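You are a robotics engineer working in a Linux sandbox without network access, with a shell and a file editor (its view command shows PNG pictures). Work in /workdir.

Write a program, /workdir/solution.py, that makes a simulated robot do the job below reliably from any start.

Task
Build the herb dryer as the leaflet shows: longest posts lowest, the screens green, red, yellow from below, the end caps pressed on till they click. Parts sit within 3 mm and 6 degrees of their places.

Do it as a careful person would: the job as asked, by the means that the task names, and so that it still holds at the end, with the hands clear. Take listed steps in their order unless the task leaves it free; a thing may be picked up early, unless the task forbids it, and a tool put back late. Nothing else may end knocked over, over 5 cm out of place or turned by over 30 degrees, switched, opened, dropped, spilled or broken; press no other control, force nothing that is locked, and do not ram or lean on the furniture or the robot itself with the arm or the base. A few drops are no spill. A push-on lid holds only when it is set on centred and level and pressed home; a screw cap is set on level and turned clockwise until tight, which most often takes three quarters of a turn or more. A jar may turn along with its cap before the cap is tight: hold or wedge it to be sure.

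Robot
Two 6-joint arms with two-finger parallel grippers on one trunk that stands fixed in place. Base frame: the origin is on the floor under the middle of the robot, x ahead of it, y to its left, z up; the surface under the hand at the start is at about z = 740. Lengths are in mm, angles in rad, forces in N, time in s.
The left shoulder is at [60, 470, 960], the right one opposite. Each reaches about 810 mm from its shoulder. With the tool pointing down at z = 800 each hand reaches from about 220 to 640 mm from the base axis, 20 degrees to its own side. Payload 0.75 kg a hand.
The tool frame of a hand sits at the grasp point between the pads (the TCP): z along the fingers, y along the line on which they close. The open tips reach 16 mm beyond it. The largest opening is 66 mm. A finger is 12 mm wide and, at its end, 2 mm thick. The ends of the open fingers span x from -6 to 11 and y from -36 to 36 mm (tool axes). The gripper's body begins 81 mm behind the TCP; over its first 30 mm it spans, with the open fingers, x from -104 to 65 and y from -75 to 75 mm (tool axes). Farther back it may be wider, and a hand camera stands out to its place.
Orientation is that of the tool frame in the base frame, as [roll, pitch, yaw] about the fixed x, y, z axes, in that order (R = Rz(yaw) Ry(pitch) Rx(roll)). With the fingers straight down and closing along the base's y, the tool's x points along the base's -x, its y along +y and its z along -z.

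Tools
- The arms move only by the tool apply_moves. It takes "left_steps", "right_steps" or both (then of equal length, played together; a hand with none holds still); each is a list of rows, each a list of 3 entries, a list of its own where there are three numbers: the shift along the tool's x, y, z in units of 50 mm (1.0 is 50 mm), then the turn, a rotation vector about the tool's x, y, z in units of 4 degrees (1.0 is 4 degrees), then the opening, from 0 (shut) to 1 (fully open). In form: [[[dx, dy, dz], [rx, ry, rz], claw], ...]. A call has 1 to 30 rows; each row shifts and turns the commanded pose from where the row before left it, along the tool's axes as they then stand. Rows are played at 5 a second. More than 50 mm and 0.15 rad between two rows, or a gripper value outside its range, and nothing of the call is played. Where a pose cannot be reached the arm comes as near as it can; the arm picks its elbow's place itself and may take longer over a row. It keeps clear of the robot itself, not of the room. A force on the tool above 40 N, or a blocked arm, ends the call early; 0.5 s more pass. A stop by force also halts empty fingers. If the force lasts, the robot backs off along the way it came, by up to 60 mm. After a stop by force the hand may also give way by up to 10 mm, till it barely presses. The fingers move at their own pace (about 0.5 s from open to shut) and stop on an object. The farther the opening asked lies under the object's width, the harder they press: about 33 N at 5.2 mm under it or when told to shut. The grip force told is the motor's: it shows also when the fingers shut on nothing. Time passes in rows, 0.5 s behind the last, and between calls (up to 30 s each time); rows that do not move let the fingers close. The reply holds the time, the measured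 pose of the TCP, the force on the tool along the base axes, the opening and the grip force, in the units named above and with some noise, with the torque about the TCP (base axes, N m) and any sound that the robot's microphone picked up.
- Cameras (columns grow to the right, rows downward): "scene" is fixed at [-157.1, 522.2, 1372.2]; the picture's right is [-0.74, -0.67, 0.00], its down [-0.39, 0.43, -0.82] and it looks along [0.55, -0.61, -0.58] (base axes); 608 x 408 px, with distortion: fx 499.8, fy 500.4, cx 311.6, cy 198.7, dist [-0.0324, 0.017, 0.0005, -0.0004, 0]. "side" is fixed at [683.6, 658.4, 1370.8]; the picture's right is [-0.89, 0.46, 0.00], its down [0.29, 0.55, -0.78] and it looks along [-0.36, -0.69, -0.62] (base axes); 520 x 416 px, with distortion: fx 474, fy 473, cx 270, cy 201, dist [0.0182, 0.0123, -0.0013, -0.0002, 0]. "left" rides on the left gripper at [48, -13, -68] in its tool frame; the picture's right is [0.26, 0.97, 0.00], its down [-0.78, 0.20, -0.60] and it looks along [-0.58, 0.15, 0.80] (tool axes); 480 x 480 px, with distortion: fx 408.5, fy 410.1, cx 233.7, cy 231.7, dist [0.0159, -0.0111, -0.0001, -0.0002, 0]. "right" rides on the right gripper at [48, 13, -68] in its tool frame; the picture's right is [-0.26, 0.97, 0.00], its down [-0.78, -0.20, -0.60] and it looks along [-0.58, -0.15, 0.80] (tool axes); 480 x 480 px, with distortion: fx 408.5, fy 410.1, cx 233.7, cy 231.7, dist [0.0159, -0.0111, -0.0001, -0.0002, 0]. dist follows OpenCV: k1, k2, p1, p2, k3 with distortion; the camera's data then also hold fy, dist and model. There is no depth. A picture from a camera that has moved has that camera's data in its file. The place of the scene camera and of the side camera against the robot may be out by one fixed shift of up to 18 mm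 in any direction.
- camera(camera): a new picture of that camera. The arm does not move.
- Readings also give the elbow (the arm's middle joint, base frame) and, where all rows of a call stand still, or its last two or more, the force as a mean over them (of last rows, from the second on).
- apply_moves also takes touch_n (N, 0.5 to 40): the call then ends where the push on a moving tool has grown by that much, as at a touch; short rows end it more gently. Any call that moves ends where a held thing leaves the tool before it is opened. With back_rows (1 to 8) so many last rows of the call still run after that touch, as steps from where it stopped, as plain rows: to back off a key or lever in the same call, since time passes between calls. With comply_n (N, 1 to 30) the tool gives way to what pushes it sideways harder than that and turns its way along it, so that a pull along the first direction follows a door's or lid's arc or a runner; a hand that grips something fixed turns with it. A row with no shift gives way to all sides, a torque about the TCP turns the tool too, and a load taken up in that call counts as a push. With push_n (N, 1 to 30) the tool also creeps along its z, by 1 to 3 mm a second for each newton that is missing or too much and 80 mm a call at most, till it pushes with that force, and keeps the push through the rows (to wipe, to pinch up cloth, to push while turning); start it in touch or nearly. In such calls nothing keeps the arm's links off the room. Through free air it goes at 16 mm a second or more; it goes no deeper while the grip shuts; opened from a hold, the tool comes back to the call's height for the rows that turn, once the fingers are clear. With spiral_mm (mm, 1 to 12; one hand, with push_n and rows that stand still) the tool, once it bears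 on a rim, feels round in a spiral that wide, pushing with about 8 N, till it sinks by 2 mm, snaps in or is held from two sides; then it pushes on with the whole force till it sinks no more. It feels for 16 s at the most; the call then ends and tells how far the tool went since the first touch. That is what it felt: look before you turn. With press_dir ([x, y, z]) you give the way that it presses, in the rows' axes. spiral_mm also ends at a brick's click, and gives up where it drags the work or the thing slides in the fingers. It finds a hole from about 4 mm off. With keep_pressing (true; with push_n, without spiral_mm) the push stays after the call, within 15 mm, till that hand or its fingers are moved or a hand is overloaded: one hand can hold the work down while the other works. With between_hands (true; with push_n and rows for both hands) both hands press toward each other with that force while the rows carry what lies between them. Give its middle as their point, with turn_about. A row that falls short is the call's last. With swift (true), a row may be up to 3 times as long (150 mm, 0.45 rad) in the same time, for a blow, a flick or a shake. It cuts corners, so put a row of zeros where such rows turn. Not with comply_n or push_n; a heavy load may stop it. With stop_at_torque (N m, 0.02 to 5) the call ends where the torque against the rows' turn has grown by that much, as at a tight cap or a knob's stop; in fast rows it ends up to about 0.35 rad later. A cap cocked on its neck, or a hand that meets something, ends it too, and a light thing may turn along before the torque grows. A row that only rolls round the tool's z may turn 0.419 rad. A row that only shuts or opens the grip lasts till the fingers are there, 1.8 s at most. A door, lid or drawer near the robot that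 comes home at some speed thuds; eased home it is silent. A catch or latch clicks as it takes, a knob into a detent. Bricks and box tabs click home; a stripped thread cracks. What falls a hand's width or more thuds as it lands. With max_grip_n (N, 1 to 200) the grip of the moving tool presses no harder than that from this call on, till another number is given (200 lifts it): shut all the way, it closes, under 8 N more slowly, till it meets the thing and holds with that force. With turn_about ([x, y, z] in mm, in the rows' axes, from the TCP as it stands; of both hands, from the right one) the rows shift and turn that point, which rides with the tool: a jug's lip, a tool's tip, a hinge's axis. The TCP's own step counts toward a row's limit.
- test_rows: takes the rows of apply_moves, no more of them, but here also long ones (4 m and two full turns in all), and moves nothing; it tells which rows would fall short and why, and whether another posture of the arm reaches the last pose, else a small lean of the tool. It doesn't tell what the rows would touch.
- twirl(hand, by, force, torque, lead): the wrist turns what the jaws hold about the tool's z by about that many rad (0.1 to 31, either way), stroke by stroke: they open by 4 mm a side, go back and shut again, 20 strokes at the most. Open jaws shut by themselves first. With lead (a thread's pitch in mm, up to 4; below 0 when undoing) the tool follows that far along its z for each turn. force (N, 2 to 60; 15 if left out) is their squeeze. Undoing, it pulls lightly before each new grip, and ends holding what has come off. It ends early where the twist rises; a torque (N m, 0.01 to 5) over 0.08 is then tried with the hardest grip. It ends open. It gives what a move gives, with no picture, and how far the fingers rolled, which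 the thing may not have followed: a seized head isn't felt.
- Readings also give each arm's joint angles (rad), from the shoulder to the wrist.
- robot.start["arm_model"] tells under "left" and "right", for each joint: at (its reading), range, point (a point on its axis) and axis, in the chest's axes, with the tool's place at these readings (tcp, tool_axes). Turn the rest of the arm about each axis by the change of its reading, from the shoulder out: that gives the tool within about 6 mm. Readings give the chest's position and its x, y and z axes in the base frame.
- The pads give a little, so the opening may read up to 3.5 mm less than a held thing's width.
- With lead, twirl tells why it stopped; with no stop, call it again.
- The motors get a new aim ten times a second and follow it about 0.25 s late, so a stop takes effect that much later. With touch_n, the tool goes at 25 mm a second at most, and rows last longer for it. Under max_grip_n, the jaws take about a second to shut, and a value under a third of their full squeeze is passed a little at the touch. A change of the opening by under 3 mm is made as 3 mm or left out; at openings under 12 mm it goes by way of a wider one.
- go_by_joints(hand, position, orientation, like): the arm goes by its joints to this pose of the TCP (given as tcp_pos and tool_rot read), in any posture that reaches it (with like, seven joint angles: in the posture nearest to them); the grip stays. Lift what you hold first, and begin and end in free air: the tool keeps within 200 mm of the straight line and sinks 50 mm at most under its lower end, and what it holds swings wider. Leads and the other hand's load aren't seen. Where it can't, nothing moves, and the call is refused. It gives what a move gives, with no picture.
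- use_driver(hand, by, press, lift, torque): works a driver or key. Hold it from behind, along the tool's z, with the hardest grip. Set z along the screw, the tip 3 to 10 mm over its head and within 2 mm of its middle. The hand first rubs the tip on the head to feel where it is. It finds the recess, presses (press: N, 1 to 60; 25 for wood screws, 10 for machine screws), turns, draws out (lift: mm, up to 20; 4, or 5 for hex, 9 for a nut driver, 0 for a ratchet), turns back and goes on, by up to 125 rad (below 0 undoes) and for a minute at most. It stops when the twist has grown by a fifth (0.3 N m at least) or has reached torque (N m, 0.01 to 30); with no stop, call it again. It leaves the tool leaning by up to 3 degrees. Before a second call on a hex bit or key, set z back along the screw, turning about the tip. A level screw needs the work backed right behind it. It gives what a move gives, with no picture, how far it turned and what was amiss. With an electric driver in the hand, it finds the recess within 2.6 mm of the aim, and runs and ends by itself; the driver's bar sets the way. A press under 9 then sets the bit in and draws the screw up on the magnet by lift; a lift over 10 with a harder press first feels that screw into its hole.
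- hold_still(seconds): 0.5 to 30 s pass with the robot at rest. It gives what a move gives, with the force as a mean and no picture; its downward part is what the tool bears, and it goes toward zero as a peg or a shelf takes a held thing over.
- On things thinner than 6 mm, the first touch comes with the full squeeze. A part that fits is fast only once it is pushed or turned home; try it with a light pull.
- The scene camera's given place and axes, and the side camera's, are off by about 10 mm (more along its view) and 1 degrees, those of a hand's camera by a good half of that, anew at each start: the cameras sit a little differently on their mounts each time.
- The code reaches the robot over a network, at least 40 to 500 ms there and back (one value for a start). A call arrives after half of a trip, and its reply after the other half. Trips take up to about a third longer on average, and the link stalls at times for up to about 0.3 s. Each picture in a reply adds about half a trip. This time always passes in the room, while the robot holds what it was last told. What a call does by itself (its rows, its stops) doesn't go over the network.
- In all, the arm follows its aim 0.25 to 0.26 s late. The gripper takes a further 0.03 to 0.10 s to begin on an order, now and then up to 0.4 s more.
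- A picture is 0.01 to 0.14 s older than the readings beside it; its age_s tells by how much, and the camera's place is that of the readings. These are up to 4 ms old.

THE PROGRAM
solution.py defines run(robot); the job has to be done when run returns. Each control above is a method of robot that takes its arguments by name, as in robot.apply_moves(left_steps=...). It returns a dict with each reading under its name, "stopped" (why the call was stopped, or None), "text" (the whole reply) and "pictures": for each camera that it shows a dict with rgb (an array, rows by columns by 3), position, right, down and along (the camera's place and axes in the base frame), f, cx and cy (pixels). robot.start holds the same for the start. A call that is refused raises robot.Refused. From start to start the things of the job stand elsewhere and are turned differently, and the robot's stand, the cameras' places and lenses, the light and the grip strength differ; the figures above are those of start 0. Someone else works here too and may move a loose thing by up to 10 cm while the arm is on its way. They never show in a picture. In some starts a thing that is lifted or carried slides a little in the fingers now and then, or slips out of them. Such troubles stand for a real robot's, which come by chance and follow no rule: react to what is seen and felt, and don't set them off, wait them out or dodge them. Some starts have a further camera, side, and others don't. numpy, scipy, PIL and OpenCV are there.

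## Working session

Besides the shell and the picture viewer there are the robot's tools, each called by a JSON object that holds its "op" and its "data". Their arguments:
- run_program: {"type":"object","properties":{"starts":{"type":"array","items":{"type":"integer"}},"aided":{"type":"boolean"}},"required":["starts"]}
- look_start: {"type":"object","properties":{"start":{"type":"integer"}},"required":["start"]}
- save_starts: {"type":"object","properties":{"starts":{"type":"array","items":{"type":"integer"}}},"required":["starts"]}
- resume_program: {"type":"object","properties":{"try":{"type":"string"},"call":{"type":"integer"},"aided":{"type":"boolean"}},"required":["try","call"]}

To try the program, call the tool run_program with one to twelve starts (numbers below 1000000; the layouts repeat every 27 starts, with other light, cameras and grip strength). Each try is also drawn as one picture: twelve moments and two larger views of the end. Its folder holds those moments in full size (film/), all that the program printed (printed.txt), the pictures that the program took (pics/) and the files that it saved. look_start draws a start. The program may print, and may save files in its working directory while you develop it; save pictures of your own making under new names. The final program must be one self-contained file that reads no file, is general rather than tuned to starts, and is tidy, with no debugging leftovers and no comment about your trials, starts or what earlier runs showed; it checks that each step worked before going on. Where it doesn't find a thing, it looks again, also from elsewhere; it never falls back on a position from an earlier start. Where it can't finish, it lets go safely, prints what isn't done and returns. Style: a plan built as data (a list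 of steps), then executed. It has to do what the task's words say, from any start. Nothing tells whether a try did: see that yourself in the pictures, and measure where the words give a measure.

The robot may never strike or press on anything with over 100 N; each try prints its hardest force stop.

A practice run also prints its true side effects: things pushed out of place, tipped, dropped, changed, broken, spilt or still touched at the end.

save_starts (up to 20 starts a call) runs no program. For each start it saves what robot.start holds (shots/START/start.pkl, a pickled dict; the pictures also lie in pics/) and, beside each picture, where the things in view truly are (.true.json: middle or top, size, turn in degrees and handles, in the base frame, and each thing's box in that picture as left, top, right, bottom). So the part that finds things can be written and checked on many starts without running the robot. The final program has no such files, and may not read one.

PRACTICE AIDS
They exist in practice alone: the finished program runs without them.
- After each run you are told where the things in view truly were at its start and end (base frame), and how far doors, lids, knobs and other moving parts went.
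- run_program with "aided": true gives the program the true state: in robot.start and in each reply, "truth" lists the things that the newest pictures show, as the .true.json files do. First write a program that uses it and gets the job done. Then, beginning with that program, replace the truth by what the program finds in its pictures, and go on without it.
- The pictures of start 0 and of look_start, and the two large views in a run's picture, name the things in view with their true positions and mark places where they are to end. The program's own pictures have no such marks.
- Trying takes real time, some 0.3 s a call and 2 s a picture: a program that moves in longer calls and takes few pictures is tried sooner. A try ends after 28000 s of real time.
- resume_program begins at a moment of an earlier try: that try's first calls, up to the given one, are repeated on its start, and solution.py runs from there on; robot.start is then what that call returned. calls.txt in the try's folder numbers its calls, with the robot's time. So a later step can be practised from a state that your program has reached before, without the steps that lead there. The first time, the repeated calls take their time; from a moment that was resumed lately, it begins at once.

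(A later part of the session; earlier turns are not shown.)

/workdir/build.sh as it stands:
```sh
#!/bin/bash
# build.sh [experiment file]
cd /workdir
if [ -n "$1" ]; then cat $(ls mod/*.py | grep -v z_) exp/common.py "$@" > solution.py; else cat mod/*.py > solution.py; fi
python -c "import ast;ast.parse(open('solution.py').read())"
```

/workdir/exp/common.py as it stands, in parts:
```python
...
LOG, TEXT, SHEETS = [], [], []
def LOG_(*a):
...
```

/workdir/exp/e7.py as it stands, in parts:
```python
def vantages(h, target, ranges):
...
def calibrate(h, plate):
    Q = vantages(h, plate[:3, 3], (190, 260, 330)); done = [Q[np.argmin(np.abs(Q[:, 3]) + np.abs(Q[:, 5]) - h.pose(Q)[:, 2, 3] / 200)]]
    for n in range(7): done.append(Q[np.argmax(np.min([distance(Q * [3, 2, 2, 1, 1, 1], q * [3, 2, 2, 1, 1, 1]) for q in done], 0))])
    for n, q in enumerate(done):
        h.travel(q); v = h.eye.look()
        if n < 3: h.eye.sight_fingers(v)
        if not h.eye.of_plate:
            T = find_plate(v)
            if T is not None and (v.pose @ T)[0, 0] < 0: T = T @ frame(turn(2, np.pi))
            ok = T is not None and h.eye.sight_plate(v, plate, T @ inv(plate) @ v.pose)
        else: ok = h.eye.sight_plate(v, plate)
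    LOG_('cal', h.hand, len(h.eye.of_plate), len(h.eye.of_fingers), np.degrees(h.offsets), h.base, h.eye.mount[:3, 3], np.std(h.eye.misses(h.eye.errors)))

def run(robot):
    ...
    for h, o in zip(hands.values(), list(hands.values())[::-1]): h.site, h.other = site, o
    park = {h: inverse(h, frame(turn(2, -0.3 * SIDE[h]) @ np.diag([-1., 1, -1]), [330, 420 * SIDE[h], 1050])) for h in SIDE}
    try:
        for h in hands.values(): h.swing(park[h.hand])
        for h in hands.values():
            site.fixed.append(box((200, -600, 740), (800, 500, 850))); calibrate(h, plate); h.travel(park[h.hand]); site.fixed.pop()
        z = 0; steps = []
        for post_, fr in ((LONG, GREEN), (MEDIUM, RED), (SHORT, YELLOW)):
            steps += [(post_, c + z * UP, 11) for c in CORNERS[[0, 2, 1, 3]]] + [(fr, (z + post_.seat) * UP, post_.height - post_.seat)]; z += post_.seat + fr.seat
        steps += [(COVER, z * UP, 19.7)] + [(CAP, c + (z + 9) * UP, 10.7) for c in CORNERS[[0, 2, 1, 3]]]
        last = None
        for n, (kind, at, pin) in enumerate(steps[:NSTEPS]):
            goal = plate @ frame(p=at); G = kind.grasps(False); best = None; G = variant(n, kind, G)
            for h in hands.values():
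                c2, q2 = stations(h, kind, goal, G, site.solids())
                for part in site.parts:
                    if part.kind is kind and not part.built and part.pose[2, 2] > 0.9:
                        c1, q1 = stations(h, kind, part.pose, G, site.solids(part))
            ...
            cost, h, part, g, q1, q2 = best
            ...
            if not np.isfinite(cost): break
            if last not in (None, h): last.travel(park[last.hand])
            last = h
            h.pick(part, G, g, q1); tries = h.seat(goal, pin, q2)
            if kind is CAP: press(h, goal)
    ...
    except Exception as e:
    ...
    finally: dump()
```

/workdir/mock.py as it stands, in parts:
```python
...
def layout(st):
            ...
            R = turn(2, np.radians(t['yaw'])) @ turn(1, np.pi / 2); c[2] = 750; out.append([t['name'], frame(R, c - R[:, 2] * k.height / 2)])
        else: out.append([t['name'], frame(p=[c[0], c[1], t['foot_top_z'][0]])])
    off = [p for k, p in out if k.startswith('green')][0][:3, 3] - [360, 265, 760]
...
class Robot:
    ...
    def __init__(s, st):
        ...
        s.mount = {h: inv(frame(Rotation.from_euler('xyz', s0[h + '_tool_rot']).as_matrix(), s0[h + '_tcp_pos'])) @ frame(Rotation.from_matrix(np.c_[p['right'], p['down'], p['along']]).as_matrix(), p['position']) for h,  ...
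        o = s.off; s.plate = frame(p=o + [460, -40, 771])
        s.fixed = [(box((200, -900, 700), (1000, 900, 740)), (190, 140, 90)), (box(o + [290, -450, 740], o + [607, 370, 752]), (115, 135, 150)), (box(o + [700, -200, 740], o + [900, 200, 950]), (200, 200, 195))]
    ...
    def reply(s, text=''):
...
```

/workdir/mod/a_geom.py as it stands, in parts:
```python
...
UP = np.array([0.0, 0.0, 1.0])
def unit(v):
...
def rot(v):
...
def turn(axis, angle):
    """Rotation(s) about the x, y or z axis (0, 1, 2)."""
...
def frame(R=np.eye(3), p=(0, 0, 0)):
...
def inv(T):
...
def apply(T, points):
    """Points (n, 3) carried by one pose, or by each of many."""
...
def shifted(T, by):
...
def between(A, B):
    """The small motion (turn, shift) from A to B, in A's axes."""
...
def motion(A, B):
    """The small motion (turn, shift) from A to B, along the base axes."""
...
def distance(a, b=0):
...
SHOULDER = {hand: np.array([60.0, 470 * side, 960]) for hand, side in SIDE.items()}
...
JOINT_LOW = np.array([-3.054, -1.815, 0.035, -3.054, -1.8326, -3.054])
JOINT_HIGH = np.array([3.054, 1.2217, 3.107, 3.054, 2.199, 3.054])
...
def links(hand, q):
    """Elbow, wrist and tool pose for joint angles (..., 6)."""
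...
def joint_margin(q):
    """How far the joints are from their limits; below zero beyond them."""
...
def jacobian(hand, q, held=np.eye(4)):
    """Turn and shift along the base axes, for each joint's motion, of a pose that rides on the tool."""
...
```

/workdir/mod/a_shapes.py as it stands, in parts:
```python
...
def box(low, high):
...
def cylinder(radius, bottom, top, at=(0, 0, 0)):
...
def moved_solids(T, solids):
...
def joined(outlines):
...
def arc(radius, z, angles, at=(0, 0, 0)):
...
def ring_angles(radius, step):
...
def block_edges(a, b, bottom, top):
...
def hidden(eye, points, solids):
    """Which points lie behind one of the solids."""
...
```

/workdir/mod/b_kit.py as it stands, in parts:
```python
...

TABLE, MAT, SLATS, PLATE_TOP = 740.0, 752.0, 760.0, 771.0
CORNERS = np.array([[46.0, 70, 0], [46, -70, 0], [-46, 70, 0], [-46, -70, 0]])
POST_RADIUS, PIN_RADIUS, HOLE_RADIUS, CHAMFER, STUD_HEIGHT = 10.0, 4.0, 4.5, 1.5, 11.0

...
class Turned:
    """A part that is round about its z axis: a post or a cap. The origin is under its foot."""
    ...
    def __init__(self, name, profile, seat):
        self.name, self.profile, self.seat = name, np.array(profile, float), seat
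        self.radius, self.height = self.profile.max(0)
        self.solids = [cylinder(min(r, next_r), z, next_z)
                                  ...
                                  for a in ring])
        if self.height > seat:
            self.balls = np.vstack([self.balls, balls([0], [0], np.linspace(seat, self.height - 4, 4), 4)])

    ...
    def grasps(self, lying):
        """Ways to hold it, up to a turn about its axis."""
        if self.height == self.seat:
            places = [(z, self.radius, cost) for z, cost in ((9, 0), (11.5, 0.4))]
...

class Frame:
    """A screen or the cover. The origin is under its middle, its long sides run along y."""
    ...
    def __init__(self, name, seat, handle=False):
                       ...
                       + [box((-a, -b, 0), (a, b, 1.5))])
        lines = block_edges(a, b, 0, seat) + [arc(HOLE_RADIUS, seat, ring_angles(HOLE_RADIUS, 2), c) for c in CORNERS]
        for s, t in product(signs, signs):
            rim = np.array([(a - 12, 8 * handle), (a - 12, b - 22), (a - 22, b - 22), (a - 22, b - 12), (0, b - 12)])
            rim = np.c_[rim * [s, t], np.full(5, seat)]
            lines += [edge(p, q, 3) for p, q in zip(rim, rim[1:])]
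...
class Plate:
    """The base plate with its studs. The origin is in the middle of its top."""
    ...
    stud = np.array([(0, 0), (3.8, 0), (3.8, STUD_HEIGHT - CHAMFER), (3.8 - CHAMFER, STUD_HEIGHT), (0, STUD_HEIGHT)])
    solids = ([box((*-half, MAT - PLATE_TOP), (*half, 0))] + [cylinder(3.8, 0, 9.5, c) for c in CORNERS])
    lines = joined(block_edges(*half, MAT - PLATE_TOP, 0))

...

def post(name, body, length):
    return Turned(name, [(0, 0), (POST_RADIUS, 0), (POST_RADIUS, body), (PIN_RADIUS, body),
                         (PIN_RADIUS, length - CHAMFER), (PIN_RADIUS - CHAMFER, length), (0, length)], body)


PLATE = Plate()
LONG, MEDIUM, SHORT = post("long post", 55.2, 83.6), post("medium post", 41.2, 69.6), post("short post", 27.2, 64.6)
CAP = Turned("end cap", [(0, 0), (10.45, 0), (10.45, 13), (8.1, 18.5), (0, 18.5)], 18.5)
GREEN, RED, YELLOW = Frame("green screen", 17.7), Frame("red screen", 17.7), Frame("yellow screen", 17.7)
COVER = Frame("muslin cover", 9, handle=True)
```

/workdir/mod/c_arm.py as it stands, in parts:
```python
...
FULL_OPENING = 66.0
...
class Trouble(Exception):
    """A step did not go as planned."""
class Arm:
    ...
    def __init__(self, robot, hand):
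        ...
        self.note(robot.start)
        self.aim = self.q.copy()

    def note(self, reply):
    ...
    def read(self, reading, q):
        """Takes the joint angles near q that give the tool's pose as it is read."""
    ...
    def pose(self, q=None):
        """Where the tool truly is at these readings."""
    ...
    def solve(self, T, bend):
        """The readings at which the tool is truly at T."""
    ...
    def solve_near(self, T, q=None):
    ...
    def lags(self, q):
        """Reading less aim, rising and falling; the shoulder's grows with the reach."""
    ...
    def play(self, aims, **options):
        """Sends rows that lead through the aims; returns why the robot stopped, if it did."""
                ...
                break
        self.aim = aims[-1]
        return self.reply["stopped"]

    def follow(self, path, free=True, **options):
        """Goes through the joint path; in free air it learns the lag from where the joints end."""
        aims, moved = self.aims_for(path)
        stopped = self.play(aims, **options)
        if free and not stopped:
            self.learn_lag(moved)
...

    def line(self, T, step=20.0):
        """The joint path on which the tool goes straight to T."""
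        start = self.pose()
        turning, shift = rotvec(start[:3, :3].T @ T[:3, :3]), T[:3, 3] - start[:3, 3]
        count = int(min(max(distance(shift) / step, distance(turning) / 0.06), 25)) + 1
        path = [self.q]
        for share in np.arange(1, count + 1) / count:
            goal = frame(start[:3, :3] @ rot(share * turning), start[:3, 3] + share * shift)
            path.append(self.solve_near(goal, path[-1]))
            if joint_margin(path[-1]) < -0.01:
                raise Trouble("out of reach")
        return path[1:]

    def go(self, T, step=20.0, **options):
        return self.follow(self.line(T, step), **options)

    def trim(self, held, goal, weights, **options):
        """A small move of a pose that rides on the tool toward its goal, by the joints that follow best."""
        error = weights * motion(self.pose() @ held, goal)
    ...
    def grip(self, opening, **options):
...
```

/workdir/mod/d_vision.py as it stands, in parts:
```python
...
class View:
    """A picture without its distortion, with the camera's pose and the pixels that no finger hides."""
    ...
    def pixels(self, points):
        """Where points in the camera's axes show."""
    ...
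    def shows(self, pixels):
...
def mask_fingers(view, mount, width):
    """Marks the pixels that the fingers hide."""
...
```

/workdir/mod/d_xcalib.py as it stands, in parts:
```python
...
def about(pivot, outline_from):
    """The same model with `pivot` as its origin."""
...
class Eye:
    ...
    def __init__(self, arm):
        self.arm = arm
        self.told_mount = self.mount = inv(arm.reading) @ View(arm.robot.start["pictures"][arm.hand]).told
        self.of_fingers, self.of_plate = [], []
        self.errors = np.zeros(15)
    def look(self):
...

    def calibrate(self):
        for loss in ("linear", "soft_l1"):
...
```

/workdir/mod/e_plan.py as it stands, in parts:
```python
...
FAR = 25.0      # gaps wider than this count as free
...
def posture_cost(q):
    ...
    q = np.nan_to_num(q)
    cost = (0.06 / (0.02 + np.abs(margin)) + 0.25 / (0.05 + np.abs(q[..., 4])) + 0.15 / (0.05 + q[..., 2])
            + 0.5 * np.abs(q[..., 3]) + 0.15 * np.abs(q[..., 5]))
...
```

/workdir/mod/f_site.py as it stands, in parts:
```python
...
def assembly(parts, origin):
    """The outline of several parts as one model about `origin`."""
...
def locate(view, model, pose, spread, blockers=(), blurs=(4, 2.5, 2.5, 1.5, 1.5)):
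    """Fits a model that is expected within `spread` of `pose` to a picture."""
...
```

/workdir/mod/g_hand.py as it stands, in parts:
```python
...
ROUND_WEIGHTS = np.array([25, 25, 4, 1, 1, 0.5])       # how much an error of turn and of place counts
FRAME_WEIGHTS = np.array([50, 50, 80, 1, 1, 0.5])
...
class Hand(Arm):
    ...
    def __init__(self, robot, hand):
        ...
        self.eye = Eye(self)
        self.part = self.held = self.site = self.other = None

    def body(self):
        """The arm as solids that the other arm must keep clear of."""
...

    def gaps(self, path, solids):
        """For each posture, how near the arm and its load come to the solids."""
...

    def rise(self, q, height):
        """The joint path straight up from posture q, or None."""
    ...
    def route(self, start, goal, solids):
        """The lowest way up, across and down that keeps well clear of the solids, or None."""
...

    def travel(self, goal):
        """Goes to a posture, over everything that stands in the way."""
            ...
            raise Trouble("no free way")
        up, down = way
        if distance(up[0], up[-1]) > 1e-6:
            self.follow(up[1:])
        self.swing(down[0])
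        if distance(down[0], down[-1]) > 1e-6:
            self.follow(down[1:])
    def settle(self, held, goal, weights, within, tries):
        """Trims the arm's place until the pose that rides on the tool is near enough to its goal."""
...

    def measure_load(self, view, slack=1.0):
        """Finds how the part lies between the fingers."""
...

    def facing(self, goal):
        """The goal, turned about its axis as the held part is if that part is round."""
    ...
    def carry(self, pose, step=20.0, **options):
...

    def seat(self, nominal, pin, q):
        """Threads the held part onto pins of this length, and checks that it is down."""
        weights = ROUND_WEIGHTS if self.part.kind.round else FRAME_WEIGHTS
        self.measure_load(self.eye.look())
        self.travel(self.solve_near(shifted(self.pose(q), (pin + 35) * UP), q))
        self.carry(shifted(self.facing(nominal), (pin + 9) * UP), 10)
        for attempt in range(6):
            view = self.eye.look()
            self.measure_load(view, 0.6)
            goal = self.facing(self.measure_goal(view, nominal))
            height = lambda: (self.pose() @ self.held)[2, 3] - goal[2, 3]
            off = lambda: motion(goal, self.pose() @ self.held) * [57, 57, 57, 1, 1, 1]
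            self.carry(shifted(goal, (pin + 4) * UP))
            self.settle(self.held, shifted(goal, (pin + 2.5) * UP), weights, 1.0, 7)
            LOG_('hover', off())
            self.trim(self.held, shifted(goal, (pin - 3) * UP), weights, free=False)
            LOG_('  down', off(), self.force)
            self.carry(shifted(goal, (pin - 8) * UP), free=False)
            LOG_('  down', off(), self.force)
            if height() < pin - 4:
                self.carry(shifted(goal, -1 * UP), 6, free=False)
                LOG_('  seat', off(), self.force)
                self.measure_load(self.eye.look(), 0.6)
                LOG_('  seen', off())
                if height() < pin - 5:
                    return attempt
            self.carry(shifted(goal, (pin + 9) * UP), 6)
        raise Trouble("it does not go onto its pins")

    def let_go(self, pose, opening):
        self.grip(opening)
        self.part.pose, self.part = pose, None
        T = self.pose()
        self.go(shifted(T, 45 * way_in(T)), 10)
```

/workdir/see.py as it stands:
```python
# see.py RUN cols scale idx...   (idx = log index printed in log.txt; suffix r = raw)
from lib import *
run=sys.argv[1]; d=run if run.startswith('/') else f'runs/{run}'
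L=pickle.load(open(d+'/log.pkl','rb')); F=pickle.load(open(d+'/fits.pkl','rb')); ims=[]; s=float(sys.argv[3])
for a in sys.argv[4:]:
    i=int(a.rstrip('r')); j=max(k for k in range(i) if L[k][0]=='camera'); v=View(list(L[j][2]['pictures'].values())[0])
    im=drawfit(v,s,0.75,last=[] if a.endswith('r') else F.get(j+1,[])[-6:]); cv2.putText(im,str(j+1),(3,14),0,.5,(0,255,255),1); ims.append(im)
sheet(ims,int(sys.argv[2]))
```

```bash
cd /workdir
python - <<'E'
import pickle
L=pickle.load(open('/workdir/runs/010_start1/log.pkl','rb')); S={}
for n,k,r in L:
    for t in r.get('truth',[]): S[t['name']]=(t['size'],t['foot_top_z'])
print(S)
import re
p='/workdir/mod/b_kit.py'; s=open(p).read()
s=s.replace("740.0, 752.0, 760.0, 771.0","740.0, 752.0, 760.0, 772.0")
s=s.replace("POST_RADIUS, PIN_RADIUS, HOLE_RADIUS, CHAMFER, STUD_HEIGHT = 10.0, 4.0, 4.5, 1.5, 11.0","POST_RADIUS, PIN_RADIUS, HOLE_RADIUS, CHAMFER, STUD_HEIGHT = 10.0, 4.0, 4.5, 1.5, 10.5\nBEVEL = 0.4     # edges are eased, so they show this far inside")
s=s.replace("self.radius, self.height = self.profile.max(0)","self.radius, self.height = self.profile.max(0)")
s=s.replace("if self.height > seat:","if self.height > seat + 1:").replace("if self.height == self.seat:","if self.height < self.seat + 1:")
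s=s.replace("lines = block_edges(a, b, 0, seat) + [arc(HOLE_RADIUS, seat, ring_angles(HOLE_RADIUS, 2), c) for c in CORNERS]","top = seat - BEVEL / 2\n        lines = block_edges(a, b, BEVEL / 2, top) + [arc(HOLE_RADIUS, top, ring_angles(HOLE_RADIUS, 2), c) for c in CORNERS]")
s=s.replace("np.full(5, seat)]","np.full(5, top)]")
s=s.replace("solids = ([box((*-half, MAT - PLATE_TOP), (*half, 0))] + [cylinder(3.8, 0, 9.5, c) for c in CORNERS])\n    lines = joined(block_edges(*half, MAT - PLATE_TOP, 0))","solids = [box((*-half, MAT - PLATE_TOP), (*half, -BEVEL))] + [cylinder(3.8, 0, STUD_HEIGHT - CHAMFER, c) for c in CORNERS]\n    lines = joined(block_edges(*half, MAT - PLATE_TOP + BEVEL, -BEVEL))")
s=s[:s.index("def post(name")]+'''def post(name, body, length):
    return Turned(name, [(0, BEVEL), (POST_RADIUS, BEVEL), (POST_RADIUS, body - BEVEL), (PIN_RADIUS, body - BEVEL),
                         (PIN_RADIUS, length - CHAMFER), (PIN_RADIUS - CHAMFER, length), (0, length)], body)


PLATE = Plate()
LONG, MEDIUM, SHORT = post("long post", 56, 84), post("medium post", 42, 70), post("short post", 28, 65)
CAP = Turned("end cap", [(0, BEVEL), (10.45, BEVEL), (10.45, 13.4), (8.1, 19), (0, 19)], 19)
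GREEN, RED, YELLOW = Frame("green screen", 18), Frame("red screen", 18), Frame("yellow screen", 18)
COVER = Frame("muslin cover", 9, handle=True)
'''
open(p,'w').write(s)
p='/workdir/mod/c_arm.py'; s=open(p).read()
a=s.index("    def line(self"); b=s.index("    def go(self")
s=s[:a]+'''    def line(self, T, step=20.0):
        """The joint path on which the tool goes straight to T; near the wrist's dead point its turn gives way."""
        start, weights = self.pose(), np.array([100, 100, 100, 1, 1, 1])
        change = motion(start, T)
        count = int(min(max(distance(change[3:]) / step, distance(change[:3]) / 0.06), 25)) + 1
        path = [self.q]
        for part in np.arange(1, count + 1)[:, None] / count * change:
            goal, q = frame(rot(part[:3]) @ start[:3, :3], start[:3, 3] + part[3:]), path[-1]
            for _ in range(3):
                A = np.vstack([weights[:, None] * jacobian(self.hand, q + self.offsets), 5 * np.eye(6)])
                error = np.r_[weights * motion(self.pose(q), goal), 5 * (path[-1] - q)]
                q = np.clip(q + np.linalg.lstsq(A, error, rcond=None)[0], JOINT_LOW, JOINT_HIGH)
            if distance(weights * motion(self.pose(q), goal)) > 6 or np.abs(q - path[-1]).max() > 0.5:
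                raise Trouble("out of reach")
            path.append(q)
        return path[1:]

'''+s[b:]
s=s.replace('''        self.aim = aims[-1]
        return self.reply["stopped"]
''','''        self.aim = aims[-1]
        if self.reply["stopped"] or "push_n" in options:
            self.aim, self.aim_known = self.q - self.lags(self.q).mean(0), False
        return self.reply["stopped"]
''').replace("if free and not stopped:","if free and self.aim_known:").replace("        self.aim = self.q.copy()\n","        self.aim, self.aim_known = self.q.copy(), False\n").replace('''        self.aim = aim
''','''        self.aim, self.aim_known = aim, not self.reply["stopped"]
''')
open(p,'w').write(s)
p='/workdir/mod/g_hand.py'; s=open(p).read()
a=s.index("    def measure_load(self"); b=s.index("    def facing(self")
s=s[:a]+'''    def vantages(self, target, ranges, keep_out=()):
        """Postures in free air from which the camera looks at the target."""
        heading = np.arctan2(*(target - SHOULDER[self.hand])[1::-1])
        away, tilt, yaw, roll = np.array(list(product(ranges, np.arange(-0.2, 1, 0.22), (-0.9, -0.45, 0, 0.45, 0.9),
                                                      (-1.2, -0.6, 0, 0.6, 1.2)))).T
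        R = turn(2, heading + yaw) @ turn(1, np.pi - tilt) @ turn(2, roll)
        sight = apply(self.eye.mount, away[:, None] * unit([0, -0.12, 1]))
        q = self.solve(frame(R, target - (R @ sight[..., None])[..., 0]), 1)
        q = q[(joint_margin(q) > 0.1) & (np.abs(q[:, 3]) < 1.5) & (q[:, 4] > 0.2)]
        return q[self.gaps(q, self.site.solids(self.part) + self.other.body() + list(keep_out)) >= FAR]

    def watch(self, goal):
        """Goes to where the camera has the best view of the other hand's load and of what it is set on."""
        load = self.other.load()
        keep_out = [box(goal[:3, 3] - [95, 120, 60], goal[:3, 3] + [95, 120, 70])] + self.other.body(25)
        options = self.vantages(goal[:3, 3] + 15 * UP, (210, 260, 320), keep_out)
        points = np.vstack([apply(goal, CORNERS + z * UP) for z in (-20, 5, 25, 60)])
        costs = []
        for q in options:
            camera = self.pose(q) @ self.eye.mount
            shown = self.eye.blank.shows(self.eye.blank.pixels(apply(inv(camera), points)))
            shown &= ~hidden(camera[:3, 3], points, self.other.body()[-2:])
            away = camera[:3, 3] - goal[:3, 3]
            costs.append(distance(away) / 80 + 8 * abs(unit(away)[2] - 0.62) - 0.4 * shown.sum() + 0.3 * posture_cost(q))
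        self.grip(FULL_OPENING)
        self.travel(*options[np.argsort(costs)[:4]])

    def load(self):
        return moved_solids(self.pose() @ self.held, self.part.kind.solids)

    def find_load(self, view, slack, blockers=()):
        """The pose of the held part in a picture, or None."""
        pivot = frame(p=self.pinched)
        model = about(inv(self.held) @ pivot, self.part.kind.outline)
        spread = np.array([0.03, 0.08, 0.03, 2.5, 0.7, 2.5] if self.part.kind.round else [0.05, 0.08, 0.03, 3, 3, 3]) * slack
        fit = locate(view, model, self.pose() @ pivot, spread, blockers, blurs=(6, 4, 4, 2.5, 2.5, 1.5, 1.5))
        change = inv(self.pose()) @ fit.pose @ inv(pivot)
        LOG_('load', fit.share, fit.seen, np.degrees(between(pivot, change @ pivot)[:3]), between(pivot, change @ pivot)[3:])
        return fit.pose @ inv(pivot) @ self.held if fit.share > 0.55 else None

    def find_goal(self, view, goal, blockers):
        """Where a goal on the dryer lies in a picture."""
        bearing = self.site.bearing(goal)
        fit = locate(view, assembly(bearing, goal), goal, [0.005, 0.005, 0.01, 2, 2, 1.5], blockers + self.site.solids(self.part, *bearing))
        LOG_('goal', fit.share, fit.seen, fit.pose[:3, 3] - goal[:3, 3], np.degrees(between(goal, fit.pose)[:3]))
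        return fit.pose if fit.share > 0.5 else goal

    def sight(self, goal, slack):
        """Measures how the load lies to its goal: a round part by this hand's camera, a frame by the other's."""
        watcher = self if self.part.kind.round else self.other
        view, gripper = watcher.eye.look(), [] if watcher is self else self.body()[-3:]
        seen = self.find_load(view, slack, gripper)
        if seen is None:
            return False
        there = self.find_goal(view, goal, gripper + moved_solids(seen, self.part.kind.solids))
        if watcher is self:
            self.held, self.error = inv(self.pose()) @ seen, there[:3, 3] - goal[:3, 3]
        else:
            self.held, self.error = inv(self.pose()) @ goal @ inv(there) @ seen, np.zeros(3)
        return True

'''+s[b:]
a=s.index("    def seat(self"); b=s.index("    def let_go(self")
s=s[:a]+'''    def seat(self, nominal, pin, q):
        """Threads the held part onto pins of this length, and checks that it is down."""
        kind = self.part.kind
        weights = ROUND_WEIGHTS if kind.round else FRAME_WEIGHTS
        if kind.round:
            seen = self.find_load(self.eye.look(), 1)
            if seen is not None:
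                self.held = inv(self.pose()) @ seen
        self.travel(self.solve_near(shifted(self.pose(q), (pin + 35) * UP), q))
        if not kind.round:
            self.other.watch(nominal)
            self.sight(nominal, 1)
        self.carry(shifted(self.facing(nominal), (pin + 10) * UP), 10)
        for attempt in range(6):
            self.sight(nominal, 0.6)
            goal = self.facing(shifted(nominal, self.error))
            height = lambda: (self.pose() @ self.held)[2, 3] - goal[2, 3]
            off = lambda: motion(goal, self.pose() @ self.held) * [57, 57, 57, 1, 1, 1]
            self.carry(shifted(goal, (pin + 4.5) * UP))
            self.settle(self.held, shifted(goal, (pin + 3) * UP), weights, 1.3, 4)
            LOG_('hover', off())
            self.trim(self.held, shifted(goal, (pin - 3) * UP), weights, free=False)
            LOG_('  down', off(), self.force)
            self.trim(self.held, shifted(goal, (pin - 7) * UP), weights, free=False)
            LOG_('  down', off(), self.force)
            if kind is CAP:
                return attempt
            if height() < pin - 4:
                self.carry(shifted(goal, -1 * UP), 6, free=False)
                LOG_('  seat', off(), self.force)
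                self.sight(nominal, 0.6)
                LOG_('  seen', off())
                if height() < pin - 5:
                    return attempt
            self.carry(shifted(goal, (pin + 10) * UP), 6)
        raise Trouble("it does not go onto its pins")

'''+s[b:]
a=s.index("    def body(self"); b=s.index("    def gaps(self")
s=s[:a]+'''    def body(self, margin=0):
        """The arm as solids; the gripper's come last."""
        elbow, wrist, _ = links(self.hand, self.q)
        limbs = [box(p - 42, p + 42) for p in np.linspace(elbow, wrist, 5) + self.base]
        gap = self.width / 2
        gripper = [box((-110, -75, -200), (65, 75, -70)), box((-32, -gap - 24, -70), (30, gap + 24, -18)),
                   box((-16, -gap - 13, -18), (19, gap + 13, 16))]
        return [solid._replace(half=solid.half + margin) for solid in limbs + moved_solids(self.pose(), gripper)]

'''+s[b:]
a=s.index("    def travel(self"); b=s.index("        up, down = way")
s=s[:a]+'''    def travel(self, *goals):
        """Goes to the first of these postures to which there is a free way."""
        solids = self.site.solids(self.part) + self.other.body()
        way = next(filter(None, (self.route(self.q, goal, solids) for goal in goals)), None)
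        if not way:
            raise Trouble("no free way")
'''+s[b:]
s=s.replace("        self.part = self.held = self.site = self.other = None\n","        self.part = self.held = self.pinched = self.site = self.other = None\n        self.error = np.zeros(3)\n")
open(p,'w').write(s)
p='/workdir/mod/d_xcalib.py'; s=open(p).read()
s=s.replace('''        self.told_mount = self.mount = inv(arm.reading) @ View(arm.robot.start["pictures"][arm.hand]).told
''','''        self.blank = View(arm.robot.start["pictures"][arm.hand])
        self.told_mount = self.mount = inv(arm.reading) @ self.blank.told
        mask_fingers(self.blank, self.mount, FULL_OPENING)
''')
open(p,'w').write(s)
p='/workdir/exp/e7.py'; s=open(p).read()
s=s[s.index("def calibrate"):].replace("vantages(h, plate[:3, 3], (190, 260, 330))","h.vantages(plate[:3, 3], (190, 260, 330))")
s=s.replace("z * UP, 11)","z * UP, 10.3)").replace("19.7","19").replace("10.7","10")
s=s.replace("            if last not in (None, h): last.travel(park[last.hand])\n            last = h\n","            if distance(h.other.q, park[h.other.hand]) > .2: h.other.travel(park[h.other.hand])\n")
s+='''
def press(h, goal):
    off = lambda: motion(goal, h.pose() @ h.held)[3:]
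    for f in (8, 16, 26):
        h.play([h.aim] * 8, push_n=f, press_dir=(h.pose()[:3, :3].T @ -UP).tolist())
        LOG_('  push', f, off(), h.force, h.reply['text'].split('chest axes')[-1].split('\\n')[1:], h.reply['text'][:h.reply['text'].find('time')])
        h.play([h.aim] * 2); LOG_('  rest', off(), h.force)
        if 'click' in LOG[-2][2]['text']: break
    h.sight(goal, 0.6); LOG_('  seen', off() - h.error)
'''
open(p,'w').write(s)
E
cat > exp/v1.py <<'E'
NSTEPS = 20
def variant(n, kind, G):
    global GRIP_FORCE
    GRIP_FORCE = 200 if not kind.round or kind is CAP else 14
    return G
E
./build.sh exp/e7.py exp/v1.py; OMP_NUM_THREADS=1 timeout 550 python mock.py 1; grep -E "==|Trace|Error|File" /tmp/mock1/log.txt | cut -c1-220 | sed 's/  */ /g'
```

```text
{'long post': ([20.0, 20.0, 84.0], [772.0, 856.0]), 'green drying screen': ([162.0, 114.0, 18.0], [828.0, 846.0]), 'medium post': ([20.0, 20.0, 70.0], [846.0, 916.0]), 'red drying screen': ([162.0, 114.0, 18.0], [888.0, 906.0]), 'short post': ([20.0, 20.0, 65.0], [740.0, 805.0]), 'yellow drying screen': ([162.0, 114.0, 18.0], [760.0, 778.0]), 'muslin cover': ([162.0, 114.0, 27.0], [760.0, 787.0])}
0 0 [-0.7  0.4 -2.4]; 1 0 [ 1.1 -1.7  2.7]; 2 0 [ 0.3 -0.1 -2. ]; 3 0 [ 0.3 -0.3 -2. ]; 4 0 [-0.3 -0.8 -1.8]; 5 0 [-0.5 -0.2 -2.4]; 6 0 [0.5 0.1 3.8]; 7 0 [ 0.  -0.6  2.7]; EXC Trouble('no free way')

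mock 1: 178 calls 58 pics 250s sim 44s cpu hits []
 36 40.0 == 0 long post left cost 5.02 [590. 88. 752.] tilt 30 flip 1.00 [ 0. 0. 51.9] 38.00 F 14 [-0.6 0.9 1. -0. 0.6 0.1] [-0.7 0.9 0.9 0.1 0.7 -0.1]
 58 0.0 == 1 long post left cost 4.71 [430. 140. 752.] tilt 10 flip 1.00 [ 2.4 0. 51.5] 38.00 F 14 [-0.7 0.6 1.6 0. 0.8 0.2] [-0.8 0.9 0.9 0. 1.1 0. ]
 84 0.0 == 2 long post right cost 4.80 [ 510. -220. 752.] tilt 20 flip 1.00 [ 1.2 0. 51.8] 38.00 F 14 [ 0.5 0.6 1.7 0. 0.5 -0. ] [ 0.6 0.8 1.1 0. 0.9 -0.1]
 111 0.0 == 3 long post right cost 4.61 [ 510. -168. 752.] tilt 10 flip 1.00 [ 2.4 0. 51.5] 38.00 F 14 [ 0.6 0.7 1.3 -0. 0.9 0.1] [ 0.7 0.7 1.3 -0. 0.9 0. ]
 134 0.0 == 4 green screen left cost 8.30 [410. 265. 760.] tilt 25 flip -0.00 [-51. 0.2 22.8] 30 F 200 [-0.4 0.4 2.2 -0.8 0.5 1.9] [-0.8 1. 0.7 -0.3 1.1 0.8]
 160 0.0 == 5 medium post left cost 5.01 [651. 154. 752.] tilt 30 flip 1.00 [ 0. 0. 37.9] 38.00 F 14 [-0.5 1. 0.9 0. 0.7 0. ] [-0.7 0.9 0.9 0.1 0.8 -0.1]
 184 0.0 == 6 medium post right cost 5.07 [ 339. -162. 752.] tilt 20 flip 1.00 [ 1.2 0. 37.8] 38.00 F 14 [ 0.8 0.4 2.1 0. 0.3 -0.1] [ 0.9 0.9 0.7 -0. 1.2 0. ]
 209 0.0 == 7 medium post right cost 4.85 [ 396. -186. 752.] tilt 10 flip 1.00 [ 2.4 0. 37.5] 38.00 F 14 [ 0.7 0.5 1.9 -0. 0.6 -0. ] [ 0.6 1. 0.6 0. 1.4 -0.1]
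 233 0.0 == 8 medium post left cost 5.34 [643. 98. 752.] tilt 40 flip 1.00 [-1.2 0. 37.8] 38.00 F 14 [-0.6 1. 1. 0.1 0.4 -0.1] [-0.9 1. 0.7 -0.1 0.7 0.1]
 233 0.0 Traceback (most recent call last):
 File "/workdir/solution.py", line 1264, in run
 File "/workdir/solution.py", line 1026, in travel
```

```bash
cd /workdir; tail -12 /tmp/mock1/log.txt | cut -c1-200; sed -n 1264p solution.py
```

```text
 230    0.0 goal 0.88 49.36 [-0.4 -1.  -0.8] [ 0.3  0.2 -0.1]
 230    0.0   seen [ 0.1 -0.2  0.1  0.4  0.2  3. ]
 233    0.0   end (array([ 0. , -0.6,  2.7]), 0, [np.float64(848.7211245464234), np.float64(918.7211245464234)])
 233    0.0 == 8 medium post left cost 5.34 [643.  98. 752.] tilt 40 flip 1.00 [-1.2  0.  37.8] 38.00 F 14 [-0.6  1.   1.   0.1  0.4 -0.1] [-0.9  1.   0.7 -0.1  0.7  0.1]
 233    0.0 Traceback (most recent call last):
  File "/workdir/solution.py", line 1264, in run
    if distance(h.other.q, park[h.other.hand]) > .2: h.other.travel(park[h.other.hand])
                                                     ~~~~~~~~~~~~~~^^^^^^^^^^^^^^^^^^^^
  File "/workdir/solution.py", line 1026, in travel
    raise Trouble("no free way")
Trouble: no free way

            if distance(h.other.q, park[h.other.hand]) > .2: h.other.travel(park[h.other.hand])
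```

```bash
cd /workdir; python - <<'E'
p='/workdir/mod/g_hand.py'; s=open(p).read()
a=s.index("    def rise(self"); b=s.index("    def travel(self")
s=s[:a]+'''    def exits(self, q, solids):
        """Joint paths from posture q into free air: straight up, and then with the arm drawn in."""
        rising, found = [q], []
        while len(rising) < 9:
            higher = self.solve_near(shifted(self.pose(rising[-1]), 25 * UP), rising[-1])
            if joint_margin(higher) < 0.01 or np.abs(higher - rising[-1]).max() > 0.3:
                break
            rising.append(higher)
        for count in range(1, len(rising) + 1):
            drawn_in = rising[count - 1] + np.arange(1, 13)[:, None] * [0, -0.08, 0.04, 0, 0, 0]
            path = np.vstack([rising[:count], drawn_in[joint_margin(drawn_in) > 0.01]])
            gaps = self.gaps(path, solids)
            fine = np.minimum.accumulate(gaps) > min(gaps[0], 8) - 1
            found += [path[:end] for end in range(count, len(path) + 1, 3) if fine[end - 1] and gaps[end - 1] > WIDE]
        return sorted(found, key=len)[:12] + found[-3:]

    def route(self, start, goal, solids):
        """The shortest way out, across and in that keeps well clear of the solids, or None."""
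        for out, back in sorted(product(self.exits(start, solids), self.exits(goal, solids)), key=lambda pair: sum(map(len, pair))):
            count = int(np.abs(back[-1] - out[-1]).max() / 0.04) + 2
            if self.gaps(np.linspace(out[-1], back[-1], count), solids).min() > WIDE:
                return out, back[::-1]
        return None

'''+s[b:]
s=s.replace("if distance(up[0], up[-1]) > 1e-6:","if len(up) > 1:").replace("if distance(down[0], down[-1]) > 1e-6:","if len(down) > 1:").replace("GRIP_FORCE = 200\n","GRIP_FORCE = 200\nWIDE = 22.0     # the gap that an arm keeps while it swings\n")
open(p,'w').write(s)
p='/workdir/mod/e_plan.py'; s=open(p).read()
s=s.replace("0.15 / (0.05 + q[..., 2])","0.35 / np.maximum(q[..., 2] - 0.2, 0.01)")
open(p,'w').write(s)
E
sed -i 's/\[460, -40, 771\]/[460, -40, 772]/' mock.py
./build.sh exp/e7.py exp/v1.py; OMP_NUM_THREADS=1 timeout 550 python mock.py 1; grep -E "==|Trace|Error|File" /tmp/mock1/log.txt | cut -c1-220 | sed 's/  */ /g' | tail -14
```

```text
0 0 [-0.7  0.3 -1.4]; 1 0 [ 0.1 -0.4  0.1]; 2 0 [ 0.5 -0.1 -0.4]; 3 0 [-0.1 -0.5 -0.8]; 4 0 [-0.1 -1.1 -0.7]; 5 0 [-0.7  0.6 -1.7]; 6 0 [-1.   0.4 -2.5]; 7 0 [-0.3  0.5 -1.5]; 8 0 [-0.3 -0.6  1.1]; 9 0 [ 0.5 -0.9 -0.9]; 10 0 [ 0.8 -0.4 -2. ]; 11 0 [-0.3 -1.2  2.8]; 12 0 [ 0.9 -0.9  0.2]; 13 0 [ 0.7 -1.5 -2.8]; 14 0 [ 0.4 -1.5  4.9]; 15 0 [ 0.1 -0.8  3. ]; 16 0 [-0.1 -0.9  5.7]; 17 0 [-0.  -1.3  5.8]; 18 0 [ 1.5 -0.6  5.8]; 19 0 [ 0.6 -1.3  5.7]; 
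mock 1: 412 calls 118 pics 573s sim 84s cpu hits [((372, 'muslin cover'), np.float64(-3.8))]
 177 0.0 == 6 medium post right cost 5.39 [ 396. -186. 752.] tilt 70 flip 1.00 [-4.4 0. 41.3] 38.00 F 14 [ 0.7 0.7 2.4 -0. -1.2 -0. ] [ 0.9 0.7 1.7 0.1 -0.4 -0.1]
 200 0.0 == 7 medium post left cost 8.05 [651. 154. 752.] tilt 60 flip 1.00 [-3.4 0. 42. ] 38.00 F 14 [-0.6 0.9 1.3 -1.2 -0.4 1. ] [-0.9 1.1 0.7 0. 0.3 0. ]
 226 0.0 == 8 medium post left cost 6.15 [643. 98. 752.] tilt 40 flip 1.00 [-1.2 0. 37.8] 38.00 F 14 [-0.6 1. 1. 0.1 0.4 -0.1] [-0.9 1. 0.7 -0.1 0.7 0.1]
 251 0.0 == 9 red screen right cost 8.27 [ 560. -345. 760.] tilt 15 flip 0.00 [-51. 1.3 22.3] 30 F 200 [ 0.2 0.6 1.6 0.3 0.9 -1.6] [ 0.8 0.8 0.9 0.2 1.3 -0.9]
 279 0.0 == 10 short post left cost 5.81 [304. 80. 740.] tilt 50 flip 1.00 [-2.3 0. 23.5] 38.00 F 14 [-1. 0.6 2.3 0.1 -0.6 -0. ] [-0.7 0.6 1.3 0.1 0.3 -0.1]
 302 0.0 == 11 short post left cost 5.80 [486. 97. 752.] tilt 30 flip 1.00 [ 0. 0. 28.9] 38.00 F 14 [-0.7 0.7 1.6 0.1 0.3 -0.1] [-0.8 0.5 1.3 0. 0.8 0.1]
 326 0.0 == 12 short post right cost 5.74 [ 572. -230. 752.] tilt 20 flip 1.00 [ 1.2 0. 28.8] 38.00 F 14 [ 0.4 0.8 1.4 0. 0.6 -0.2] [ 0.6 0.7 0.9 0. 1.2 -0.1]
 352 0.0 == 13 short post right cost 5.58 [ 630. -223. 752.] tilt 20 flip 1.00 [ 1.2 0. 28.8] 38.00 F 14 [ 0.4 0.9 1. -0. 0.8 0.1] [ 0.7 0.5 1.4 -0. 0.9 0. ]
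 376 0.0 == 14 yellow screen left cost 8.85 [560. 265. 760.] tilt 40 flip -0.00 [-51. 2.5 22.5] 30 F 200 [-0.2 0.7 1.6 -0.9 0.9 2. ] [-0.8 0.8 0.9 -0.5 1. 1. ]
 402 0.0 == 15 muslin cover right cost 6.12 [ 410. -345. 760.] tilt 55 flip 1.00 [-4.5 0. 29. ] 30 F 200 [ 0.6 0.5 2.6 0.6 -0.9 -0.1] [ 1. 0.6 1.2 -1. 1. 1.4]
 428 0.0 == 16 end cap left cost 7.83 [383. 141. 752.] tilt 50 flip 1.00 [-5.4 0. 20.6] 38.90 F 200 [-0.8 0.5 2.3 -0.2 -0.6 0.1] [-0.8 0.6 1.2 0.4 0.5 -0.5]
 454 0.0 == 17 end cap left cost 7.59 [380. -14. 752.] tilt 20 flip 1.00 [-0.1 0. 22.1] 38.90 F 200 [-1. 0.8 1.3 0. 0.6 0.1] [-0.8 0.6 0.9 0. 1.2 0. ]
 478 0.0 == 18 end cap right cost 7.75 [ 380. -118. 752.] tilt 50 flip 1.00 [-5.4 0. 20.6] 38.90 F 200 [ 0.8 0.6 2.2 -0.1 -0.5 0. ] [ 0.7 0.4 1.5 -0.3 0.4 0.4]
 503 0.0 == 19 end cap right cost 7.38 [380. -66. 752.] tilt 20 flip 1.00 [-0.1 0. 22.1] 38.90 F 200 [ 0.9 0.6 1.7 0.1 0.5 -0.3] [ 0.7 0.4 1.3 -0. 1.1 0. ]
```

{"op": "run_program", "data": {"starts": [0,7,4,8], "aided": true}}

```text
start 0: the program ran to its end; ended at 589 s after 467 calls; force stops 0; side effects: dr cover is still touched; picture: runs/011_start0/film.png
truly, at the start (base frame, mm): long post middle [540.0, 88.0, 794.0], turned -90.0 degrees; long post middle [460.0, -220.0, 794.0], turned -90.0 degrees; long post middle [380.0, 140.0, 794.0], turned -90.0 degrees; long post middle [460.0, -168.0, 794.0], turned -90.0 degrees; green drying screen middle [360.0, 265.0, 769.0], turned -90.0 degrees; medium post middle [623.0, -251.0, 775.0], turned 136.0 degrees; medium post middle [273.0, 245.0, 787.0], turned 19.0 degrees; medium post middle [300.0, -233.0, 787.0], turned 107.0 degrees; medium post middle [375.0, 75.0, 787.0], turned 112.0 degrees; red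 drying screen middle [510.0, -345.0, 769.0], turned -90.0 degrees; short post middle [408.0, -191.0, 784.0], turned -51.0 degrees; short post middle [276.0, 169.0, 784.0], turned -69.0 degrees; short post middle [292.0, -116.0, 784.0], turned 159.0 degrees; short post middle [425.0, 114.0, 784.0], turned 81.0 degrees; yellow drying screen middle [510.0, 265.0, 769.0], turned -90.0 degrees; muslin cover middle [360.0, -345.0, 773.0], turned -90.0 degrees
truly, at the end (base frame, mm): long post middle [414.0, -110.0, 814.0], turned -113.0 degrees; long post middle [414.0, 30.0, 814.0], turned -72.0 degrees; long post middle [506.0, 30.0, 814.0], turned -86.0 degrees; long post middle [506.0, -110.0, 814.0], turned -88.0 degrees; green drying screen middle [460.0, -40.0, 837.0], turned -90.0 degrees; medium post middle [414.0, -110.0, 881.0], turned 166.0 degrees; medium post middle [413.0, 30.0, 881.0], turned 20.0 degrees; medium post middle [506.0, -109.0, 881.0], turned 106.0 degrees; medium post middle [506.0, 30.0, 881.0], turned 114.0 degrees; red drying screen middle [460.0, -39.0, 897.0], turned -90.0 degrees; short post middle [506.0, -109.0, 938.0], turned -41.0 degrees; short post middle [505.0, 31.0, 938.0], turned 51.0 degrees; short post middle [415.0, -110.0, 938.0], turned 169.0 degrees; short post middle [413.0, 30.0, 938.0], turned 62.0 degrees; yellow drying screen middle [460.0, -39.0, 943.0], turned -89.0 degrees; muslin cover middle [358.0, -345.0, 930.0], turned -90.0 degrees
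0 2 [0. 0. 0.]; 1 0 [0. 0. 0.]; 2 0 [0. 0. 0.]; 3 1 [0. 0. 0.]; 4 0 [1. 0. 0.]; 5 0 [0. 1. 0.]; 6 0 [-1.  0.  0.]; 7 0 [0. 0. 0.]; 8 0 [1. 1. 0.]; 9 0 [0. 1. 0.]; 10 1 [-1.   0.  -0.5]; 11 0 [-1.   0.  -0.5]; 12 0 [ 0.   1.  -0.5]; 13 0 [ 1.   1.  -0.5]; 14 0 [0. 1. 0.]; EXC Refused('it found no way there; nothing moved')

start 7: the program ran to its end; ended at 267 s after 150 calls; force stops 0; side effects: dr screen0 is still touched; picture: runs/011_start7/film.png
truly, at the start (base frame, mm): long post middle [540.0, 38.0, 794.0], turned -90.0 degrees; long post middle [460.0, -270.0, 794.0], turned -90.0 degrees; long post middle [380.0, 90.0, 794.0], turned -90.0 degrees; long post middle [460.0, -218.0, 794.0], turned -90.0 degrees; green drying screen middle [360.0, 215.0, 769.0], turned -90.0 degrees; medium post middle [625.0, -337.0, 775.0], turned 126.0 degrees; medium post middle [266.0, 119.0, 787.0], turned -100.0 degrees; medium post middle [617.0, -278.0, 775.0], turned -50.0 degrees; medium post middle [596.0, 124.0, 787.0], turned 115.0 degrees; red drying screen middle [510.0, -395.0, 769.0], turned -90.0 degrees; short post middle [637.0, -235.0, 772.0], turned -146.0 degrees; short post middle [319.0, 80.0, 784.0], turned 59.0 degrees; short post middle [308.0, -214.0, 784.0], turned 162.0 degrees; short post middle [305.0, 40.0, 784.0], turned -165.0 degrees; yellow drying screen middle [510.0, 215.0, 769.0], turned -90.0 degrees; muslin cover middle [360.0, -395.0, 773.0], turned -90.0 degrees
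truly, at the end (base frame, mm): long post middle [414.0, -160.0, 814.0], turned -113.0 degrees; long post middle [506.0, -20.0, 814.0], turned -50.0 degrees; long post middle [506.0, -160.0, 814.0], turned -108.0 degrees; long post middle [414.0, -20.0, 814.0], turned -71.0 degrees; green drying screen middle [362.0, 217.0, 801.0], turned -90.0 degrees; medium post middle [625.0, -337.0, 775.0], turned 126.0 degrees; medium post middle [266.0, 119.0, 787.0], turned -100.0 degrees; medium post middle [617.0, -278.0, 775.0], turned -50.0 degrees; medium post middle [596.0, 124.0, 787.0], turned 115.0 degrees; red drying screen middle [510.0, -395.0, 769.0], turned -90.0 degrees; short post middle [637.0, -235.0, 772.0], turned -146.0 degrees; short post middle [319.0, 80.0, 784.0], turned 59.0 degrees; short post middle [308.0, -214.0, 784.0], turned 162.0 degrees; short post middle [305.0, 40.0, 784.0], turned -165.0 degrees; yellow drying screen middle [510.0, 215.0, 769.0], turned -90.0 degrees; muslin cover middle [360.0, -395.0, 773.0], turned -90.0 degrees
0 0 [0. 0. 0.]; 1 0 [0. 0. 0.]; 2 0 [0. 0. 0.]; 3 0 [0. 0. 0.]; EXC Refused('it found no way there; nothing moved')

start 4: the program ran to its end; ended at 137 s after 86 calls; force stops 0; side effects: dr post00 is still touched; picture: runs/011_start4/film.png
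truly, at the start (base frame, mm): long post middle [590.0, 88.0, 794.0], turned -90.0 degrees; long post middle [510.0, -220.0, 794.0], turned -90.0 degrees; long post middle [430.0, 140.0, 794.0], turned -90.0 degrees; long post middle [510.0, -168.0, 794.0], turned -90.0 degrees; green drying screen middle [410.0, 265.0, 769.0], turned -90.0 degrees; medium post middle [446.0, -226.0, 787.0], turned -88.0 degrees; medium post middle [301.0, 104.0, 775.0], turned 28.0 degrees; medium post middle [338.0, -219.0, 787.0], turned -121.0 degrees; medium post middle [396.0, 149.0, 787.0], turned 86.0 degrees; red drying screen middle [560.0, -345.0, 769.0], turned -90.0 degrees; short post middle [640.0, -193.0, 784.0], turned -135.0 degrees; short post middle [547.0, 113.0, 784.0], turned -73.0 degrees; short post middle [330.0, -141.0, 784.0], turned 106.0 degrees; short post middle [496.0, 96.0, 784.0], turned 177.0 degrees; yellow drying screen middle [560.0, 265.0, 769.0], turned -90.0 degrees; muslin cover middle [410.0, -345.0, 773.0], turned -90.0 degrees
truly, at the end (base frame, mm): long post middle [555.0, 28.0, 833.0], turned -97.0 degrees; long post middle [510.0, -220.0, 794.0], turned -90.0 degrees; long post middle [430.0, 140.0, 794.0], turned -90.0 degrees; long post middle [510.0, -168.0, 794.0], turned -90.0 degrees; green drying screen middle [410.0, 265.0, 769.0], turned -90.0 degrees; medium post middle [446.0, -226.0, 787.0], turned -88.0 degrees; medium post middle [301.0, 104.0, 775.0], turned 28.0 degrees; medium post middle [338.0, -219.0, 787.0], turned -121.0 degrees; medium post middle [396.0, 149.0, 787.0], turned 86.0 degrees; red drying screen middle [560.0, -345.0, 769.0], turned -90.0 degrees; short post middle [640.0, -193.0, 784.0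], turned -135.0 degrees; short post middle [547.0, 113.0, 784.0], turned -73.0 degrees; short post middle [330.0, -141.0, 784.0], turned 106.0 degrees; short post middle [496.0, 96.0, 784.0], turned 177.0 degrees; yellow drying screen middle [560.0, 265.0, 769.0], turned -90.0 degrees; muslin cover middle [410.0, -345.0, 773.0], turned -90.0 degrees
EXC Trouble('it does not go onto its pins')

start 8: the program ran to its end; ended at 206 s after 162 calls; force stops 0; side effects: dr screen0 is still touched; picture: runs/011_start8/film.png
truly, at the start (base frame, mm): long post middle [540.0, 38.0, 794.0], turned -90.0 degrees; long post middle [460.0, -270.0, 794.0], turned -90.0 degrees; long post middle [380.0, 90.0, 794.0], turned -90.0 degrees; long post middle [460.0, -218.0, 794.0], turned -90.0 degrees; green drying screen middle [360.0, 215.0, 769.0], turned -90.0 degrees; medium post middle [619.0, -286.0, 775.0], turned -45.0 degrees; medium post middle [497.0, 68.0, 787.0], turned 50.0 degrees; medium post middle [511.0, -241.0, 787.0], turned 163.0 degrees; medium post middle [540.0, 90.0, 787.0], turned -90.0 degrees; red drying screen middle [510.0, -395.0, 769.0], turned -90.0 degrees; short post middle [596.0, -371.0, 784.0], turned 136.0 degrees; short post middle [307.0, 70.0, 784.0], turned 85.0 degrees; short post middle [304.0, -226.0, 784.0], turned 166.0 degrees; short post middle [434.0, 63.0, 784.0], turned -19.0 degrees; yellow drying screen middle [510.0, 215.0, 769.0], turned -90.0 degrees; muslin cover middle [360.0, -395.0, 773.0], turned -90.0 degrees
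truly, at the end (base frame, mm): long post middle [414.0, -160.0, 814.0], turned -131.0 degrees; long post middle [414.0, -20.0, 814.0], turned -50.0 degrees; long post middle [506.0, -20.0, 814.0], turned -109.0 degrees; long post middle [506.0, -160.0, 814.0], turned -90.0 degrees; green drying screen middle [356.0, 218.0, 799.0], turned -90.0 degrees; medium post middle [619.0, -286.0, 775.0], turned -45.0 degrees; medium post middle [497.0, 68.0, 787.0], turned 50.0 degrees; medium post middle [511.0, -241.0, 787.0], turned 163.0 degrees; medium post middle [540.0, 90.0, 787.0], turned -90.0 degrees; red drying screen middle [510.0, -395.0, 769.0], turned -90.0 degrees; short post middle [596.0, -371.0, 784.0], turned 136.0 degrees; short post middle [307.0, 70.0, 784.0], turned 85.0 degrees; short post middle [304.0, -226.0, 784.0], turned 166.0 degrees; short post middle [434.0, 63.0, 784.0], turned -19.0 degrees; yellow drying screen middle [510.0, 215.0, 769.0], turned -90.0 degrees; muslin cover middle [360.0, -395.0, 773.0], turned -90.0 degrees
0 0 [0. 0. 0.]; 1 0 [0. 0. 0.]; 2 0 [0. 0. 0.]; 3 2 [0. 0. 0.]; EXC Refused('it found no way there; nothing moved')
```

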